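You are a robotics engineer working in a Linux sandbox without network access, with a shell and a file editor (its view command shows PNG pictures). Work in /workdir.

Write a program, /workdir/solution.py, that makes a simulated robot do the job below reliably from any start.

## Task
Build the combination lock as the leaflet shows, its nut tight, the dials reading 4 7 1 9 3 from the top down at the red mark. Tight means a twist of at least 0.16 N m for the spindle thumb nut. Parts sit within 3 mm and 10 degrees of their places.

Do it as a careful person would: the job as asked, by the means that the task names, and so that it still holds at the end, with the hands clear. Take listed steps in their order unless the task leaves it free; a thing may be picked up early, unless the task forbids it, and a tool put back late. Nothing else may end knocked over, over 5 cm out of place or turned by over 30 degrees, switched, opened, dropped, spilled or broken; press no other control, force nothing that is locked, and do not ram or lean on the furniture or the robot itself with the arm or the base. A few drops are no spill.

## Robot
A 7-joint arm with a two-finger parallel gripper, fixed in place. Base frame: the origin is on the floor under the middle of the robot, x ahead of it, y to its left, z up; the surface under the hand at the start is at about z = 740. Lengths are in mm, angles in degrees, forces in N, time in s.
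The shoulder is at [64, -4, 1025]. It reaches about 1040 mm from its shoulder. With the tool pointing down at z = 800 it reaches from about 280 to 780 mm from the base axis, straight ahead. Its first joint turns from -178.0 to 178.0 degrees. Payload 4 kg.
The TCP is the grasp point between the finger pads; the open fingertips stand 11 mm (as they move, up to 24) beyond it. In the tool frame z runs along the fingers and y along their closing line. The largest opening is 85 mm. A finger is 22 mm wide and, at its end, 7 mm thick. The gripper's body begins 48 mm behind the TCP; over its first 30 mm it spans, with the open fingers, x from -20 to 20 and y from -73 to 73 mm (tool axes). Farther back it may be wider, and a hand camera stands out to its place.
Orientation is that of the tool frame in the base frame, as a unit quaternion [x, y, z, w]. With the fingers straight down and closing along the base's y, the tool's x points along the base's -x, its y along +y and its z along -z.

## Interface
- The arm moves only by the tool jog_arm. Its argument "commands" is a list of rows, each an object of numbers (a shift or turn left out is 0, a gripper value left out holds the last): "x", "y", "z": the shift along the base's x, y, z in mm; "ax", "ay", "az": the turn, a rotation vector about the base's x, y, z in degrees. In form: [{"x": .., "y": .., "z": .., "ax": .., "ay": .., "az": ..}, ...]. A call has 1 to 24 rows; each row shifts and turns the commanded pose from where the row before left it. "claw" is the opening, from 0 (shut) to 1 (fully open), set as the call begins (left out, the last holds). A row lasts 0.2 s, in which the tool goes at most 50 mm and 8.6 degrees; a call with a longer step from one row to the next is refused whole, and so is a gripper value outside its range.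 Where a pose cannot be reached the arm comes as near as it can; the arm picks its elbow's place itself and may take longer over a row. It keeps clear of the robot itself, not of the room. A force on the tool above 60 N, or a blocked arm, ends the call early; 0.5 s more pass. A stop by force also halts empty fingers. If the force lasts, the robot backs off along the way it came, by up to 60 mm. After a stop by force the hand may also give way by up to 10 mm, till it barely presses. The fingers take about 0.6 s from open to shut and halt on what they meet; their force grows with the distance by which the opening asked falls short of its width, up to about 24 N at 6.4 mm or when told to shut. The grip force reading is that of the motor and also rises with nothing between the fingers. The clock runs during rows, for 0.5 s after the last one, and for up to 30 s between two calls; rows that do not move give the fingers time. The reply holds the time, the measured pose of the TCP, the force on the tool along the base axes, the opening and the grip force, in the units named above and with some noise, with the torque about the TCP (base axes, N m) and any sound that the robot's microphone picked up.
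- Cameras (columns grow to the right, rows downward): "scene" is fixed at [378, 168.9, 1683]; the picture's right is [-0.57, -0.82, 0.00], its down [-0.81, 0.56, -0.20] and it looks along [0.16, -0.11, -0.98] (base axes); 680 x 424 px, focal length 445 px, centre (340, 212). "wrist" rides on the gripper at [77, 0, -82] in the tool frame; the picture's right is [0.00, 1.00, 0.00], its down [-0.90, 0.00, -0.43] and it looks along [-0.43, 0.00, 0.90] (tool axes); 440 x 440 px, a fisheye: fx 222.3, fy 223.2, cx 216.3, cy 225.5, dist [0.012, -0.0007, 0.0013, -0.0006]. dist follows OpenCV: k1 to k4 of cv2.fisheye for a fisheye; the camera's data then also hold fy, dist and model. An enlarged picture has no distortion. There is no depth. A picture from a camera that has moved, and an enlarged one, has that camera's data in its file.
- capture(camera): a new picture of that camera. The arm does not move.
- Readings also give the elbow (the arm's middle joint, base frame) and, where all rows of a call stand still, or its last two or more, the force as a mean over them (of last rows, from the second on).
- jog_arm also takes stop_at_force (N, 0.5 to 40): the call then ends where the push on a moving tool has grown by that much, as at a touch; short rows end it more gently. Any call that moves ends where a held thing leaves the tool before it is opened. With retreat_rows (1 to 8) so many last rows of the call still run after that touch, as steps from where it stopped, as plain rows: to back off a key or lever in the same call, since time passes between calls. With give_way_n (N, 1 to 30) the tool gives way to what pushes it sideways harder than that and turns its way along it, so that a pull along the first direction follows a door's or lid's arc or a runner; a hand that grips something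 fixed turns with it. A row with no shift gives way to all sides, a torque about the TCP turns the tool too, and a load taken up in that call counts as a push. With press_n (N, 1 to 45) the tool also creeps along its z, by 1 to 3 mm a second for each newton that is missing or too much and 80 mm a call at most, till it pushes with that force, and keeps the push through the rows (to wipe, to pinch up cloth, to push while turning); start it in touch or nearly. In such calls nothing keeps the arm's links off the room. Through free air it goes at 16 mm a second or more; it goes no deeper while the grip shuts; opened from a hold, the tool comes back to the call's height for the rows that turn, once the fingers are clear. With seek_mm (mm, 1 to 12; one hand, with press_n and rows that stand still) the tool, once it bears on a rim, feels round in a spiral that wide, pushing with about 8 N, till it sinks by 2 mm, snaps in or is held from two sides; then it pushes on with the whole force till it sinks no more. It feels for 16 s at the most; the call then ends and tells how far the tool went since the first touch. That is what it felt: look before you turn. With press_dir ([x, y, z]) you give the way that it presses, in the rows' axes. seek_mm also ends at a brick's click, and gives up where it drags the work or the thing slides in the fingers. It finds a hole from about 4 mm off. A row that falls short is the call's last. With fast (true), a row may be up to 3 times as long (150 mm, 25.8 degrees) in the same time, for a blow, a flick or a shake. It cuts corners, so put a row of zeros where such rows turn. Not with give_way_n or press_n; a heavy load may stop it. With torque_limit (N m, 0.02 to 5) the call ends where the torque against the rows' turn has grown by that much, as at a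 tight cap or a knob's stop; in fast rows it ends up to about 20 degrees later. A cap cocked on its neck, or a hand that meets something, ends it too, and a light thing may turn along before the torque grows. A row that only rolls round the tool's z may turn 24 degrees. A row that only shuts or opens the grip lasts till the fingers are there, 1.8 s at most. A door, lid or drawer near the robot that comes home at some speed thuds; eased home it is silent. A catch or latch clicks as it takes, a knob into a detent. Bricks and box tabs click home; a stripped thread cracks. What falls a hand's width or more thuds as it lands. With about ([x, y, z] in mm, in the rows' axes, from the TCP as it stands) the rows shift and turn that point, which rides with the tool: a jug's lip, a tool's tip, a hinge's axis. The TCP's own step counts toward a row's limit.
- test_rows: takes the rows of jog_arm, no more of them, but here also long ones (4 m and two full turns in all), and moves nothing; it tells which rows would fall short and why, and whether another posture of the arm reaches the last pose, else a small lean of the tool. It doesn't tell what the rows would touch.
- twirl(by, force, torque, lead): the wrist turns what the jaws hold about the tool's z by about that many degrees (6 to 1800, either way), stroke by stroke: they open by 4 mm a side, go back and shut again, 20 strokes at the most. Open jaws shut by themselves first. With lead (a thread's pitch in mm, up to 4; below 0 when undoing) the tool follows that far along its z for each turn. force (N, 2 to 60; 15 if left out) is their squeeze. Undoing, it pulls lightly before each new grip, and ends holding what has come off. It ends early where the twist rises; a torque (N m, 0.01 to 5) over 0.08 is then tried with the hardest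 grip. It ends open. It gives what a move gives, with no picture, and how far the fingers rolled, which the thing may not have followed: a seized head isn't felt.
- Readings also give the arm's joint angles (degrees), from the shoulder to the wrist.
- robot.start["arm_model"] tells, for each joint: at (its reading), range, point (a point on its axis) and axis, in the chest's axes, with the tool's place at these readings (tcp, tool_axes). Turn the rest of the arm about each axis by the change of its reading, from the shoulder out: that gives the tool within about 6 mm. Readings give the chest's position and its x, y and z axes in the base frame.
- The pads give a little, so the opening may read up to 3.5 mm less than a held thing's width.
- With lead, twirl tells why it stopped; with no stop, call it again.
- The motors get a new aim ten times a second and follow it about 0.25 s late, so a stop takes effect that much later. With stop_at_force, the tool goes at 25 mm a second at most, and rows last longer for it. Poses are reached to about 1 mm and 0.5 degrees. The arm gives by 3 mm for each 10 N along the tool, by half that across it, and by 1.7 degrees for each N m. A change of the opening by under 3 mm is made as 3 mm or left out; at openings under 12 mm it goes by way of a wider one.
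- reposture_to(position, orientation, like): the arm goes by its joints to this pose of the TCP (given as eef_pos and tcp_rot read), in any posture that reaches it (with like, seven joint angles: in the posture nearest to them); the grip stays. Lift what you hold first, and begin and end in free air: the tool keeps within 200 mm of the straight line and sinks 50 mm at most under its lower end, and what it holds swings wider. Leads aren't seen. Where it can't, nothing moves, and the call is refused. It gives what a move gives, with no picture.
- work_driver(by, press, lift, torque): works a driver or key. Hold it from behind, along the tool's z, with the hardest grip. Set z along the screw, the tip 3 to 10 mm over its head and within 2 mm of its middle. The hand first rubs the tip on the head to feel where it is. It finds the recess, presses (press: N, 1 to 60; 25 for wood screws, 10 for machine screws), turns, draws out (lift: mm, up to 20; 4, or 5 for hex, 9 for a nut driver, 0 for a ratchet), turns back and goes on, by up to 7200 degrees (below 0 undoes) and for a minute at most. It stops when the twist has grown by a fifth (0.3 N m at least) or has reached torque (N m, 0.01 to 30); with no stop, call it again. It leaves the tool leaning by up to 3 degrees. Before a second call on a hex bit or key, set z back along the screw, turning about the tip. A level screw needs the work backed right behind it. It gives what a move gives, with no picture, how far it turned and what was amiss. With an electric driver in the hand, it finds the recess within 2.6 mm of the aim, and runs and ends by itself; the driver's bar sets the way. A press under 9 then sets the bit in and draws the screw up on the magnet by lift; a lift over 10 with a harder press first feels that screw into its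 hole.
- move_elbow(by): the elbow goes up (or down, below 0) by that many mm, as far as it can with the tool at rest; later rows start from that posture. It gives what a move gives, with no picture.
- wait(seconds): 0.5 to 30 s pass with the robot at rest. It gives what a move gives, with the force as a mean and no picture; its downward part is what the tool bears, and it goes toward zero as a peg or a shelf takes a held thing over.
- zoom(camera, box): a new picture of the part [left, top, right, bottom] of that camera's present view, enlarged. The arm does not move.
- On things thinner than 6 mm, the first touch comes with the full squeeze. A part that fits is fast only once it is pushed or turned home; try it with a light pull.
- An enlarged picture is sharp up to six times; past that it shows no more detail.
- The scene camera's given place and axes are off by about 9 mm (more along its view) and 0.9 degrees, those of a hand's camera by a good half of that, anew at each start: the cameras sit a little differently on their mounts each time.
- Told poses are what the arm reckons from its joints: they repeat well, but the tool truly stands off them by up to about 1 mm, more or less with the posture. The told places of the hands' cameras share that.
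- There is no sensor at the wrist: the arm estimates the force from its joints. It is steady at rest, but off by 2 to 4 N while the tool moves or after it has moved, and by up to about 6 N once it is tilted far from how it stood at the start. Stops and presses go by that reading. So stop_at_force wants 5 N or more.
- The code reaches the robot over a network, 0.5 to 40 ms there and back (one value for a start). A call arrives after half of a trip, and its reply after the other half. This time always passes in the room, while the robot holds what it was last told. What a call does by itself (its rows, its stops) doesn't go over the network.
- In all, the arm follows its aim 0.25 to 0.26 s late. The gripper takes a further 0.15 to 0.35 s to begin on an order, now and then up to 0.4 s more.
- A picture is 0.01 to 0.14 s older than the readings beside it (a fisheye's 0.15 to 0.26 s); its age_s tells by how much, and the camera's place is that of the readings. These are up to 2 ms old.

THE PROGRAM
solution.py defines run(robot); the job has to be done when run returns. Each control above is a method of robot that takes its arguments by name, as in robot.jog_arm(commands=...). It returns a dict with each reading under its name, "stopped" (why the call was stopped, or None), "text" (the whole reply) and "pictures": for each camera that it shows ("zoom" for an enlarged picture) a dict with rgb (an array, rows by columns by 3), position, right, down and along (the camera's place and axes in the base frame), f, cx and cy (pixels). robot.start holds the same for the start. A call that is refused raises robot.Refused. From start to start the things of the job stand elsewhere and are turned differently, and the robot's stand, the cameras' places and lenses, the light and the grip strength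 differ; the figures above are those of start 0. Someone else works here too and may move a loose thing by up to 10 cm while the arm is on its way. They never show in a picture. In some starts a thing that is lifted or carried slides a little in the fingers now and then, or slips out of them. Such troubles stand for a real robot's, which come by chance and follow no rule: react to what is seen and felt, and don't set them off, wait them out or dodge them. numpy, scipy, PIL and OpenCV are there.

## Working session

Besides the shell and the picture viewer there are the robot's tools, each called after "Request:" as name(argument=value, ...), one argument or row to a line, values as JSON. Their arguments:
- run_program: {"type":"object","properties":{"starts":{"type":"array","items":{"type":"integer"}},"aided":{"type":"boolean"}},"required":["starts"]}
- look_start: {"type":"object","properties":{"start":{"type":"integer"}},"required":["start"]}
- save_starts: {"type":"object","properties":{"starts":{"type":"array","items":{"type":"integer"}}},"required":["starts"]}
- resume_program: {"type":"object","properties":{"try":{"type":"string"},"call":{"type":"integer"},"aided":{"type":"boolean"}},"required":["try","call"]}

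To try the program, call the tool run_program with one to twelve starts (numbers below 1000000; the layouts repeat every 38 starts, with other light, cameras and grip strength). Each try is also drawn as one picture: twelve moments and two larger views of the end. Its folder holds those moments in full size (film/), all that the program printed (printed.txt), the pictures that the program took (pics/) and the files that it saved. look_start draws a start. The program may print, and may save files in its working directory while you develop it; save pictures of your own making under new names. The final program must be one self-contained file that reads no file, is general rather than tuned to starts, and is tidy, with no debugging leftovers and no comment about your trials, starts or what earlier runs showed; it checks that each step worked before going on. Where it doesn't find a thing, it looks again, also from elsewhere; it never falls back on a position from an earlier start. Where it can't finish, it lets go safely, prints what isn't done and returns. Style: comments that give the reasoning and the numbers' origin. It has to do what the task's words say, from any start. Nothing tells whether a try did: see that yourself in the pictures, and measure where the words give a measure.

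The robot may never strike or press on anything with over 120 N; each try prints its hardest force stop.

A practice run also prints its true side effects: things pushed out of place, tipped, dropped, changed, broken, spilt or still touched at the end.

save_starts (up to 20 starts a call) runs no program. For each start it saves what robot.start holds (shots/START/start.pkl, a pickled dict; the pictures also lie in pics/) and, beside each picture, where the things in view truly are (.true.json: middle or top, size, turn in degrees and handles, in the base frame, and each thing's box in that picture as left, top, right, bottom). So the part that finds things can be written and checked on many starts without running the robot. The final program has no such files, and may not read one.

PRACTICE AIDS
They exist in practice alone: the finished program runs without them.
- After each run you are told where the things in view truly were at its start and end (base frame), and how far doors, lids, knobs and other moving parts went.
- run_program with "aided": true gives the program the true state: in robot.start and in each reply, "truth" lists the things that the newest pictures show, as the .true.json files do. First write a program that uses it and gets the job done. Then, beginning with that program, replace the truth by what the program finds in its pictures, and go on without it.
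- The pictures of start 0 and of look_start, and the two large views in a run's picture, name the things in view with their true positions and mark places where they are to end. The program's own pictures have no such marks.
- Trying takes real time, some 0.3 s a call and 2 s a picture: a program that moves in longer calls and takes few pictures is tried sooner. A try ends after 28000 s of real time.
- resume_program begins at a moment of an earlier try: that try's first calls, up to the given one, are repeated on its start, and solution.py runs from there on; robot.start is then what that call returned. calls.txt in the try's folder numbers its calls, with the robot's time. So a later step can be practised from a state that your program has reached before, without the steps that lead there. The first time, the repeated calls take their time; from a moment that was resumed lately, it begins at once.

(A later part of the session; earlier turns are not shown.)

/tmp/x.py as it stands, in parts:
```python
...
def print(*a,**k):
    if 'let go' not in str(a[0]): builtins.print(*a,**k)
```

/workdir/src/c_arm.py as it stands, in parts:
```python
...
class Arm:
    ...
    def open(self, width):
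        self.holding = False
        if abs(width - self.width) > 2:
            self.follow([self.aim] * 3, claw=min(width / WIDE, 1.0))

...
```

Request:
run_program(
  starts=[31,32,33,34,35,36,37],
  aided=false,
)

```text
start 31: the program ran to its end; ended at 896 s after 353 calls; force stops 0; side effects: none; picture: runs/031_start31/film.png
truly, at the start (base frame, mm): dial core middle [540.0, 450.0, 756.0], turned -70.0 degrees; number dial middle [523.0, 203.0, 756.0], turned 5.0 degrees; dial core middle [540.0, 520.0, 756.0], turned -125.0 degrees; number dial middle [510.0, 116.0, 756.0], turned 109.0 degrees; dial core middle [676.0, 529.0, 756.0], turned 23.0 degrees; number dial middle [610.0, 190.0, 756.0], turned 125.0 degrees; dial core middle [605.0, 405.0, 756.0], turned 96.0 degrees; number dial middle [621.0, 135.0, 756.0], turned 86.0 degrees; dial core middle [702.0, 437.0, 756.0], turned -67.0 degrees; number dial middle [711.0, 221.0, 756.0], turned -128.0 degrees; end collar middle [447.0, 351.0, 751.0], turned -136.0 degrees; spindle thumb nut middle [394.0, 286.0, 746.0], turned -6.0 degrees; lock spindle middle [610.0, 312.0, 811.0], turned -90.0 degrees; combination lock board middle [610.0, 320.0, 745.0], turned -90.0 degrees
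truly, at the end (base frame, mm): number dial middle [610.0, 320.0, 822.0], turned 37.0 degrees; number dial middle [611.0, 321.0, 841.0], turned -71.0 degrees; number dial middle [610.0, 319.0, 802.0], turned -36.0 degrees; number dial middle [610.0, 321.0, 832.0], turned 180.0 degrees; number dial middle [609.0, 320.0, 812.0], turned 110.0 degrees; end collar middle [618.0, 320.0, 853.0], turned -90.0 degrees; spindle thumb nut middle [610.0, 320.0, 868.0], turned 140.0 degrees; lock spindle middle [610.0, 312.0, 811.0], turned -90.0 degrees; combination lock board middle [610.0, 320.0, 745.0], turned -90.0 degrees
The lock is built and its nut is tight.

start 32: the program ran to its end; ended at 853 s after 348 calls; force stops 0; side effects: none; picture: runs/031_start32/film.png
truly, at the start (base frame, mm): dial core middle [540.0, 350.0, 756.0], turned -70.0 degrees; number dial middle [525.0, 101.0, 756.0], turned 112.0 degrees; dial core middle [543.0, 443.0, 756.0], turned 12.0 degrees; number dial middle [451.0, 53.0, 751.0], turned 56.0 degrees; dial core middle [737.0, 371.0, 756.0], turned 108.0 degrees; number dial middle [618.0, 108.0, 756.0], turned -50.0 degrees; dial core middle [589.0, 392.0, 756.0], turned 33.0 degrees; number dial middle [610.0, 20.0, 756.0], turned -50.0 degrees; dial core middle [690.0, 344.0, 756.0], turned -45.0 degrees; number dial middle [709.0, 35.0, 756.0], turned -63.0 degrees; end collar middle [485.0, 315.0, 758.0], turned -35.0 degrees; spindle thumb nut middle [468.0, 141.0, 757.0], turned 27.0 degrees; lock spindle middle [610.0, 212.0, 811.0], turned -90.0 degrees; combination lock board middle [610.0, 220.0, 745.0], turned -90.0 degrees
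truly, at the end (base frame, mm): number dial middle [610.0, 221.0, 812.0], turned 108.0 degrees; number dial middle [610.0, 220.0, 841.0], turned -73.0 degrees; number dial middle [610.0, 220.0, 802.0], turned -37.0 degrees; number dial middle [610.0, 220.0, 822.0], turned 35.0 degrees; number dial middle [610.0, 219.0, 832.0], turned 179.0 degrees; end collar middle [618.0, 221.0, 853.0], turned -90.0 degrees; spindle thumb nut middle [610.0, 220.0, 868.0], turned -160.0 degrees; lock spindle middle [610.0, 212.0, 811.0], turned -90.0 degrees; combination lock board middle [610.0, 220.0, 745.0], turned -90.0 degrees
The lock is built and its nut is tight.

start 33: the program ran to its end; ended at 826 s after 329 calls; force stops 0; side effects: none; picture: runs/031_start33/film.png
truly, at the start (base frame, mm): dial core middle [540.0, 350.0, 756.0], turned -70.0 degrees; number dial middle [524.0, 148.0, 756.0], turned -39.0 degrees; dial core middle [540.0, 420.0, 756.0], turned -125.0 degrees; number dial middle [469.0, -13.0, 756.0], turned -153.0 degrees; dial core middle [694.0, 250.0, 756.0], turned -167.0 degrees; number dial middle [584.0, 100.0, 756.0], turned 91.0 degrees; dial core middle [750.0, 199.0, 756.0], turned -167.0 degrees; number dial middle [596.0, 50.0, 756.0], turned 10.0 degrees; dial core middle [628.0, 107.0, 756.0], turned -22.0 degrees; number dial middle [680.0, 69.0, 756.0], turned 44.0 degrees; end collar middle [487.0, 246.0, 758.0], turned -124.0 degrees; spindle thumb nut middle [382.0, 174.0, 746.0], turned 98.0 degrees; lock spindle middle [610.0, 212.0, 811.0], turned -90.0 degrees; combination lock board middle [610.0, 220.0, 745.0], turned -90.0 degrees
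truly, at the end (base frame, mm): number dial middle [610.0, 220.0, 802.0], turned -37.0 degrees; number dial middle [610.0, 221.0, 841.0], turned -73.0 degrees; number dial middle [609.0, 220.0, 812.0], turned 107.0 degrees; number dial middle [610.0, 220.0, 832.0], turned 180.0 degrees; number dial middle [611.0, 221.0, 822.0], turned 36.0 degrees; end collar middle [618.0, 220.0, 853.0], turned -90.0 degrees; spindle thumb nut middle [610.0, 220.0, 868.0], turned -113.0 degrees; lock spindle middle [610.0, 212.0, 811.0], turned -90.0 degrees; combination lock board middle [610.0, 220.0, 745.0], turned -90.0 degrees
The lock is built and its nut is tight.

start 34: the program ran to its end; ended at 953 s after 388 calls; force stops 0; side effects: none; picture: runs/031_start34/film.png
truly, at the start (base frame, mm): dial core middle [546.0, 203.0, 756.0], turned 33.0 degrees; number dial middle [450.0, -52.0, 751.0], turned 26.0 degrees; dial core middle [548.0, 355.0, 756.0], turned -114.0 degrees; number dial middle [510.0, -103.0, 756.0], turned -130.0 degrees; dial core middle [755.0, 325.0, 756.0], turned 38.0 degrees; number dial middle [610.0, -10.0, 756.0], turned 125.0 degrees; dial core middle [752.0, 233.0, 756.0], turned -130.0 degrees; number dial middle [610.0, -80.0, 756.0], turned -50.0 degrees; dial core middle [720.0, 130.0, 756.0], turned -62.0 degrees; number dial middle [701.0, -93.0, 756.0], turned -142.0 degrees; end collar middle [444.0, 180.0, 751.0], turned -50.0 degrees; spindle thumb nut middle [386.0, 42.0, 746.0], turned -56.0 degrees
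truly, at the end (base frame, mm): number dial middle [610.0, 121.0, 841.0], turned -71.0 degrees; number dial middle [610.0, 120.0, 822.0], turned 36.0 degrees; number dial middle [611.0, 120.0, 802.0], turned -37.0 degrees; number dial middle [611.0, 120.0, 812.0], turned 108.0 degrees; number dial middle [610.0, 120.0, 832.0], turned 179.0 degrees; end collar middle [619.0, 121.0, 853.0], turned -90.0 degrees; spindle thumb nut middle [610.0, 120.0, 868.0], turned 111.0 degrees; lock spindle middle [610.0, 112.0, 811.0], turned -90.0 degrees; combination lock board middle [610.0, 120.0, 745.0], turned -90.0 degrees
The lock is built and its nut is tight.

start 35: the program ran to its end; ended at 887 s after 362 calls; force stops 0; side effects: none; picture: runs/031_start35/film.png
truly, at the start (base frame, mm): dial core middle [540.0, 250.0, 756.0], turned -70.0 degrees; number dial middle [532.0, 10.0, 756.0], turned -118.0 degrees; dial core middle [546.0, 328.0, 756.0], turned 86.0 degrees; number dial middle [466.0, -36.0, 756.0], turned 122.0 degrees; dial core middle [668.0, 5.0, 756.0], turned -143.0 degrees; number dial middle [610.0, -10.0, 756.0], turned 125.0 degrees; dial core middle [691.0, 323.0, 756.0], turned -21.0 degrees; number dial middle [610.0, -80.0, 756.0], turned -50.0 degrees; dial core middle [704.0, 270.0, 756.0], turned -57.0 degrees; number dial middle [721.0, -12.0, 756.0], turned -35.0 degrees; end collar middle [455.0, 209.0, 756.0], turned -69.0 degrees; spindle thumb nut middle [472.0, 87.0, 757.0], turned 92.0 degrees; lock spindle middle [610.0, 112.0, 811.0], turned -90.0 degrees; combination lock board middle [610.0, 120.0, 745.0], turned -90.0 degrees
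truly, at the end (base frame, mm): number dial middle [611.0, 120.0, 812.0], turned 109.0 degrees; number dial middle [611.0, 119.0, 841.0], turned -74.0 degrees; number dial middle [610.0, 119.0, 802.0], turned -36.0 degrees; number dial middle [611.0, 120.0, 832.0], turned -179.0 degrees; number dial middle [610.0, 121.0, 822.0], turned 38.0 degrees; end collar middle [619.0, 120.0, 853.0], turned -91.0 degrees; spindle thumb nut middle [610.0, 120.0, 868.0], turned -126.0 degrees; lock spindle middle [610.0, 112.0, 811.0], turned -90.0 degrees; combination lock board middle [610.0, 120.0, 745.0], turned -90.0 degrees
The lock is built and its nut is tight.

start 36: the program ran to its end; ended at 888 s after 349 calls; force stops 0; side effects: none; picture: runs/031_start36/film.png
truly, at the start (base frame, mm): dial core middle [540.0, 350.0, 756.0], turned -70.0 degrees; number dial middle [540.0, 90.0, 756.0], turned -90.0 degrees; dial core middle [540.0, 420.0, 756.0], turned -125.0 degrees; number dial middle [490.0, 33.0, 756.0], turned 19.0 degrees; dial core middle [685.0, 123.0, 756.0], turned 107.0 degrees; number dial middle [592.0, 94.0, 756.0], turned 146.0 degrees; dial core middle [699.0, 276.0, 756.0], turned -31.0 degrees; number dial middle [610.0, 20.0, 756.0], turned -50.0 degrees; dial core middle [721.0, 217.0, 756.0], turned 20.0 degrees; number dial middle [738.0, 64.0, 756.0], turned 1.0 degrees; end collar middle [437.0, 270.0, 750.0], turned 80.0 degrees; spindle thumb nut middle [477.0, 152.0, 757.0], turned -177.0 degrees; lock spindle middle [610.0, 212.0, 811.0], turned -90.0 degrees
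truly, at the end (base frame, mm): number dial middle [609.0, 219.0, 812.0], turned 108.0 degrees; number dial middle [609.0, 219.0, 841.0], turned -72.0 degrees; number dial middle [611.0, 220.0, 802.0], turned -36.0 degrees; number dial middle [611.0, 221.0, 822.0], turned 36.0 degrees; number dial middle [610.0, 220.0, 832.0], turned 179.0 degrees; end collar middle [619.0, 220.0, 853.0], turned -90.0 degrees; spindle thumb nut middle [610.0, 220.0, 868.0], turned 2.0 degrees; lock spindle middle [610.0, 212.0, 811.0], turned -90.0 degrees; combination lock board middle [610.0, 220.0, 745.0], turned -90.0 degrees
The lock is built and its nut is tight.

start 37: the program ran to its end; ended at 923 s after 364 calls; force stops 0; side effects: none; picture: runs/031_start37/film.png
truly, at the start (base frame, mm): dial core middle [590.0, 300.0, 756.0], turned -70.0 degrees; number dial middle [554.0, 40.0, 756.0], turned 58.0 degrees; dial core middle [591.0, 352.0, 756.0], turned 135.0 degrees; number dial middle [564.0, -23.0, 756.0], turned 53.0 degrees; dial core middle [765.0, 190.0, 756.0], turned 67.0 degrees; number dial middle [660.0, 40.0, 756.0], turned 125.0 degrees; dial core middle [761.0, 386.0, 756.0], turned -21.0 degrees; number dial middle [660.0, -30.0, 756.0], turned -50.0 degrees; dial core middle [640.0, 255.0, 756.0], turned -75.0 degrees; number dial middle [744.0, -44.0, 756.0], turned -51.0 degrees; end collar middle [474.0, 265.0, 747.0], turned -21.0 degrees; spindle thumb nut middle [423.0, 150.0, 746.0], turned 82.0 degrees
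truly, at the end (base frame, mm): number dial middle [659.0, 170.0, 812.0], turned 108.0 degrees; number dial middle [660.0, 171.0, 832.0], turned -179.0 degrees; number dial middle [660.0, 171.0, 802.0], turned -36.0 degrees; number dial middle [661.0, 171.0, 822.0], turned 36.0 degrees; number dial middle [659.0, 170.0, 842.0], turned -72.0 degrees; end collar middle [668.0, 170.0, 854.0], turned -90.0 degrees; spindle thumb nut middle [660.0, 170.0, 867.0], turned -46.0 degrees; lock spindle middle [660.0, 162.0, 811.0], turned -90.0 degrees; combination lock board middle [660.0, 170.0, 745.0], turned -90.0 degrees
core 3: the part slipped out of the fingers
The lock is built and its nut is tight.
```

```bash
cd /workdir && cmp solution.py final_v1.py && echo same && for s in 030_start24 030_start25 030_start26 030_start27 030_start28 030_start29 030_start30 031_start31 031_start32 031_start33 031_start34 031_start35 031_start36 031_start37; do echo "== $s"; cat runs/$s/printed.txt; done; ls runs/031_start37 runs/031_start37/film
```

```text
same
== 030_start24
The lock is built and its nut is tight.
== 030_start25
core 1: the fingers didn't close on the core
The lock is built and its nut is tight.
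== 030_start26
dial 2 (at 9): the part slipped out of the fingers
The lock is built and its nut is tight.
== 030_start27
The lock is built and its nut is tight.
== 030_start28
dial 2 (at 9): the part slipped out of the fingers
core 4: the part slipped out of the fingers
The lock is built and its nut is tight.
== 030_start29
The lock is built and its nut is tight.
== 030_start30
The lock is built and its nut is tight.
== 031_start31
The lock is built and its nut is tight.
== 031_start32
The lock is built and its nut is tight.
== 031_start33
The lock is built and its nut is tight.
== 031_start34
The lock is built and its nut is tight.
== 031_start35
The lock is built and its nut is tight.
== 031_start36
The lock is built and its nut is tight.
== 031_start37
core 3: the part slipped out of the fingers
The lock is built and its nut is tight.
runs/031_start37:
calls.txt
film
film.png
pics
printed.txt
solution.py

runs/031_start37/film:
00_0s.png
01_24s.png
02_59s.png
03_95s.png
04_141s.png
05_178s.png
06_250s.png
07_311s.png
08_430s.png
09_534s.png
10_831s.png
11_923s.png
```

View /workdir/runs/031_start37/film.png

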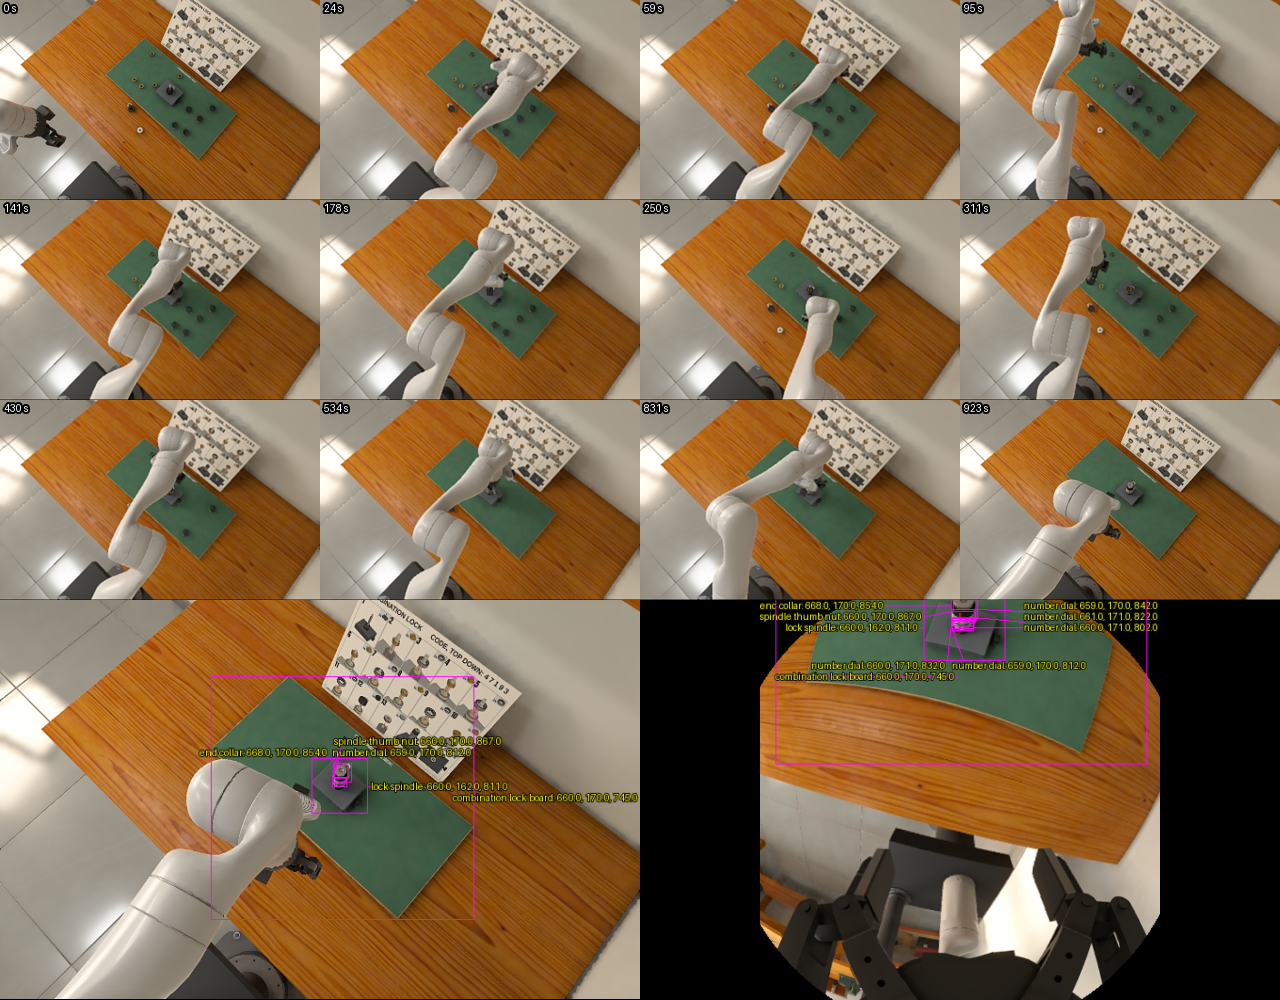

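```bash
cd /workdir && tail -14 runs/031_start37/calls.txt | cut -c1-260; echo; for s in 030_start28 030_start29 030_start30 031_start31 031_start32 031_start33 031_start34 031_start35 031_start36 031_start37; do echo "== $s: $(ls runs/$s/pics | grep png | tail -4 | tr '\n' ' ')"; grep -i twirl runs/$s/calls.txt | tail -3 | cut -c1-220; done
```

```text
351 863.0 s jog_arm
352 864.2 s jog_arm
353 865.3 s jog_arm
354 866.5 s jog_arm
355 868.4 s jog_arm
356 870.7 s jog_arm
357 900.6 s twirl
358 912.4 s twirl
359 913.9 s jog_arm
360 916.1 s jog_arm
361 918.0 s jog_arm
362 918.1 s zoom
363 919.2 s jog_arm
364 923.4 s jog_arm

== 030_start28: 379_zoom.png 395_zoom.png 411_zoom.png 427_zoom.png 
354 823.3 s twirl
371 875.5 s twirl
372 886.9 s twirl
== 030_start29: 348_zoom.png 363_zoom.png 382_zoom.png 397_zoom.png 
326 783.9 s twirl
343 834.7 s twirl
344 846.3 s twirl
== 030_start30: 339_zoom.png 356_zoom.png 369_zoom.png 381_zoom.png 
318 779.6 s twirl
328 812.3 s twirl
329 824.1 s twirl
== 031_start31: 360_zoom.png 374_zoom.png 388_zoom.png 401_zoom.png 
335 835.6 s twirl
346 870.5 s twirl
347 883.9 s twirl
== 031_start32: 347_zoom.png 362_zoom.png 380_zoom.png 395_zoom.png 
324 780.1 s twirl
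341 829.8 s twirl
342 841.5 s twirl
== 031_start33: 342_zoom.png 357_zoom.png 371_zoom.png 374_zoom.png 
307 763.0 s twirl
319 795.2 s twirl
320 806.8 s twirl
== 031_start34: 393_zoom.png 410_zoom.png 422_zoom.png 435_zoom.png 
370 897.8 s twirl
381 931.4 s twirl
382 942.7 s twirl
== 031_start35: 367_zoom.png 383_zoom.png 398_zoom.png 411_zoom.png 
344 830.1 s twirl
355 864.6 s twirl
356 876.2 s twirl
== 031_start36: 366_zoom.png 380_zoom.png 393_zoom.png 396_zoom.png 
328 826.0 s twirl
339 856.7 s twirl
340 868.4 s twirl
== 031_start37: 363_zoom.png 380_zoom.png 397_zoom.png 412_zoom.png 
340 831.5 s twirl
357 900.6 s twirl
358 912.4 s twirl
```

```bash
cd /workdir && python3 - <<'E'
import glob
from PIL import Image, ImageDraw
runs=['030_start28','030_start29','030_start30']+['031_start%d'%i for i in range(31,38)]
W=400
sheet=Image.new('RGB',(5*W,2*W))
for i,r in enumerate(runs):
    p=sorted(glob.glob(f'runs/{r}/pics/*zoom*.png'))
    if not p: p=sorted(glob.glob(f'runs/{r}/pics/*.png'))
    im=Image.open(p[-1]).convert('RGB'); print(r,p[-1],im.size)
    im.thumbnail((W,W))
    ImageDraw.Draw(im).text((4,4),r,fill=(255,255,0))
    sheet.paste(im,((i%5)*W,(i//5)*W))
sheet.save('last_ten_sheet.png')
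E
```

```text
030_start28 runs/030_start28/pics/427_zoom.png (440, 440)
030_start29 runs/030_start29/pics/397_zoom.png (440, 440)
030_start30 runs/030_start30/pics/381_zoom.png (440, 440)
031_start31 runs/031_start31/pics/401_zoom.png (440, 440)
031_start32 runs/031_start32/pics/395_zoom.png (440, 440)
031_start33 runs/031_start33/pics/374_zoom.png (440, 440)
031_start34 runs/031_start34/pics/435_zoom.png (440, 440)
031_start35 runs/031_start35/pics/411_zoom.png (440, 440)
031_start36 runs/031_start36/pics/396_zoom.png (440, 440)
031_start37 runs/031_start37/pics/412_zoom.png (440, 440)
```

View /workdir/last_ten_sheet.png

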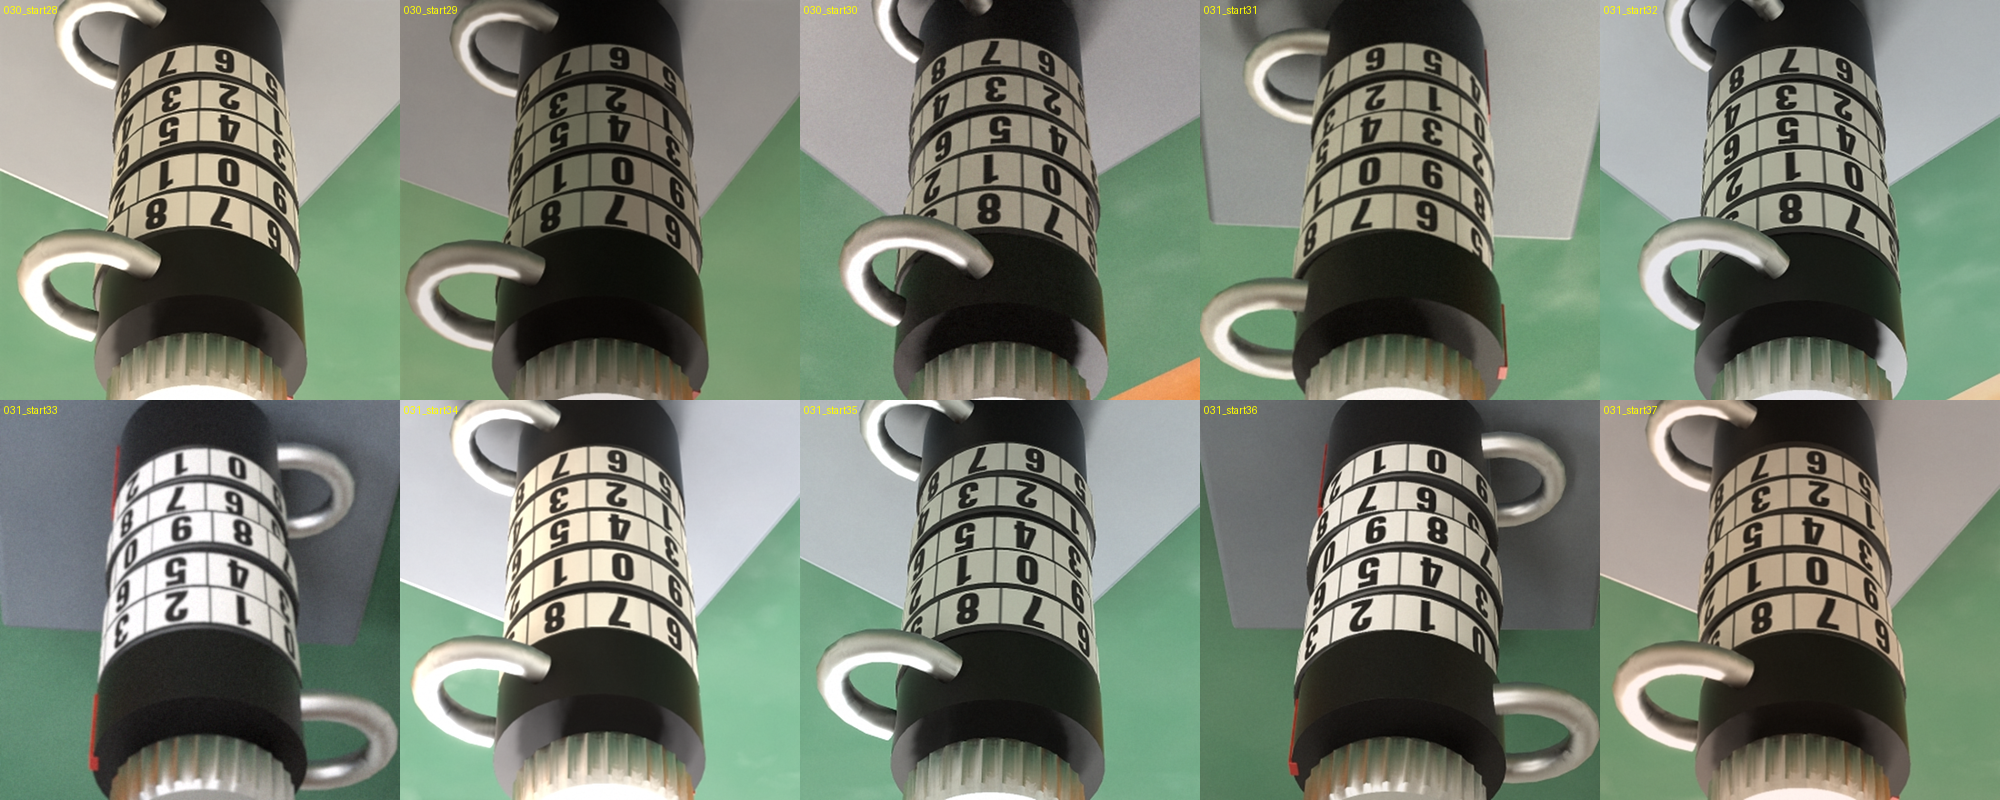

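```bash
cd /workdir && grep -n "twirl\|TIGHT\|nut is tight" solution.py | head -30; sed -n "$(grep -n 'def tighten\|def screw' solution.py | head -1 | cut -d: -f1),+60p" solution.py
```

```text
1249:        return (tilt_of(tools[0] @ FLIP) < (3 if step.kind is NUT else 25)      # twirling goes round the tool's z
1632:            self.twirl(360, TWISTS[0])
1637:    def twirl(self, angle, twist):
1640:        reply = self.arm.note(self.robot.twirl(by=angle, lead=np.copysign(PITCH, angle), torque=twist), lost_aim=True)
1662:            self.twirl(-900, 2 * TWISTS[0])
1666:            self.twirl(min(900, 360 * to_go / PITCH), TWISTS[0])
1668:            tight = any(self.twirl(angle, twist) and self.twirl(90, twist)
1709:        print("Not at the red mark: " + ", ".join(wrong) if wrong else "The lock is built and its nut is tight.")
    def tighten(self, step, nut):
        """Runs the nut down from where it is seen to sit. True once it is down and has twice borne the twist."""
        arm = self.arm
        to_go = apply(inv(self.room.spindle), nut.middle)[2] - NUT.height / 2 - THREAD_END_Z
        hold = self.planner.spindle_hold(Part(NUT, self.planner.place(step)), step)
        tool = self.planner.place(step, THREAD_END_Z + max(to_go, 0) + 1) @ inv(hold)
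        arm.open(opening(NUT, hold))
        self.scout.travel(shift(z=HOVER + 5) @ tool)
        arm.settle(shift(z=NUT.height) @ tool)
        if not arm.move(tool, step=3, stop_at_force=10):
            raise Trouble("the fingers met the nut from above")
        arm.shut()
        if not arm.holding:
            self.on_spindle, self.lost_near = False, nut.middle
            raise Trouble("the nut has left the spindle")
        tight, self.rounds = False, self.rounds + 1
        # The whole thread takes three rounds, and a fourth tightens. A nut that isn't tight after six
        # is cocked or hasn't caught the thread, so it comes off to be laid down and looked at.
        if self.rounds > 6:
            self.twirl(-900, 2 * TWISTS[0])
            arm.holding = THINNEST < arm.width < 2 * NUT.radius + 3     # the fingers end open unless it came off
            self.hold, self.goes_left = hold, 0
        elif to_go > 1.5:       # three times what a picture may be off
            self.twirl(min(900, 360 * to_go / PITCH), TWISTS[0])
        else:                   # 450 degrees make up for those 1.5 mm
            tight = any(self.twirl(angle, twist) and self.twirl(90, twist)
                        for angle, twist in zip((450, 90, 90), TWISTS))
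        self.on_spindle = self.felt_seat = not arm.holding
        arm.rise(self.room.cruise)
        return tight

    def check(self):
        """Reads the finished lock; returns the names of the dials that don't show their digit at the mark."""
        self.arm.open(WIDE)
        wrong = [step for step in leaflet_steps() if step.kind is DIAL]
        for tool in islice(self.scout.inspection_poses(), 5):      # a dial may hide part of the one under it
            if wrong:
                self.scout.travel(tool)
                view = self.arm.look(apply(self.room.spindle, (0, 0, SEAT_Z + 2.5 * LEVEL)), 36)
                wrong = [step for step in wrong if norm(turn_between(
                    self.planner.place(step), read_dial(view, self.planner.place(step))[0])) > 10]
        return [step.name for step in wrong]

    def leave(self):
        """Puts down what is held, on a free spot or else right under the hand, and takes the hand away."""
        arm, mishaps = self.arm, (Trouble, GiveUp, self.robot.Refused)
        with suppress(*mishaps):
            self.back_off()
            if arm.holding:
                self.set_down(self.steps[0].kind)
        with suppress(*mishaps):
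            if arm.holding:
                arm.move(shift(z=self.room.floors[0] - arm.aim[2, 3]) @ arm.aim, step=4, stop_at_force=7)
                arm.open(arm.width + 2 * SIDE_GAP)
        with suppress(*mishaps):
            self.back_off()
            arm.open(WIDE)
            if self.room:
                self.scout.travel(self.scout.overhead(0.75 * self.room.spindle[:3, 3], HIGH))
```

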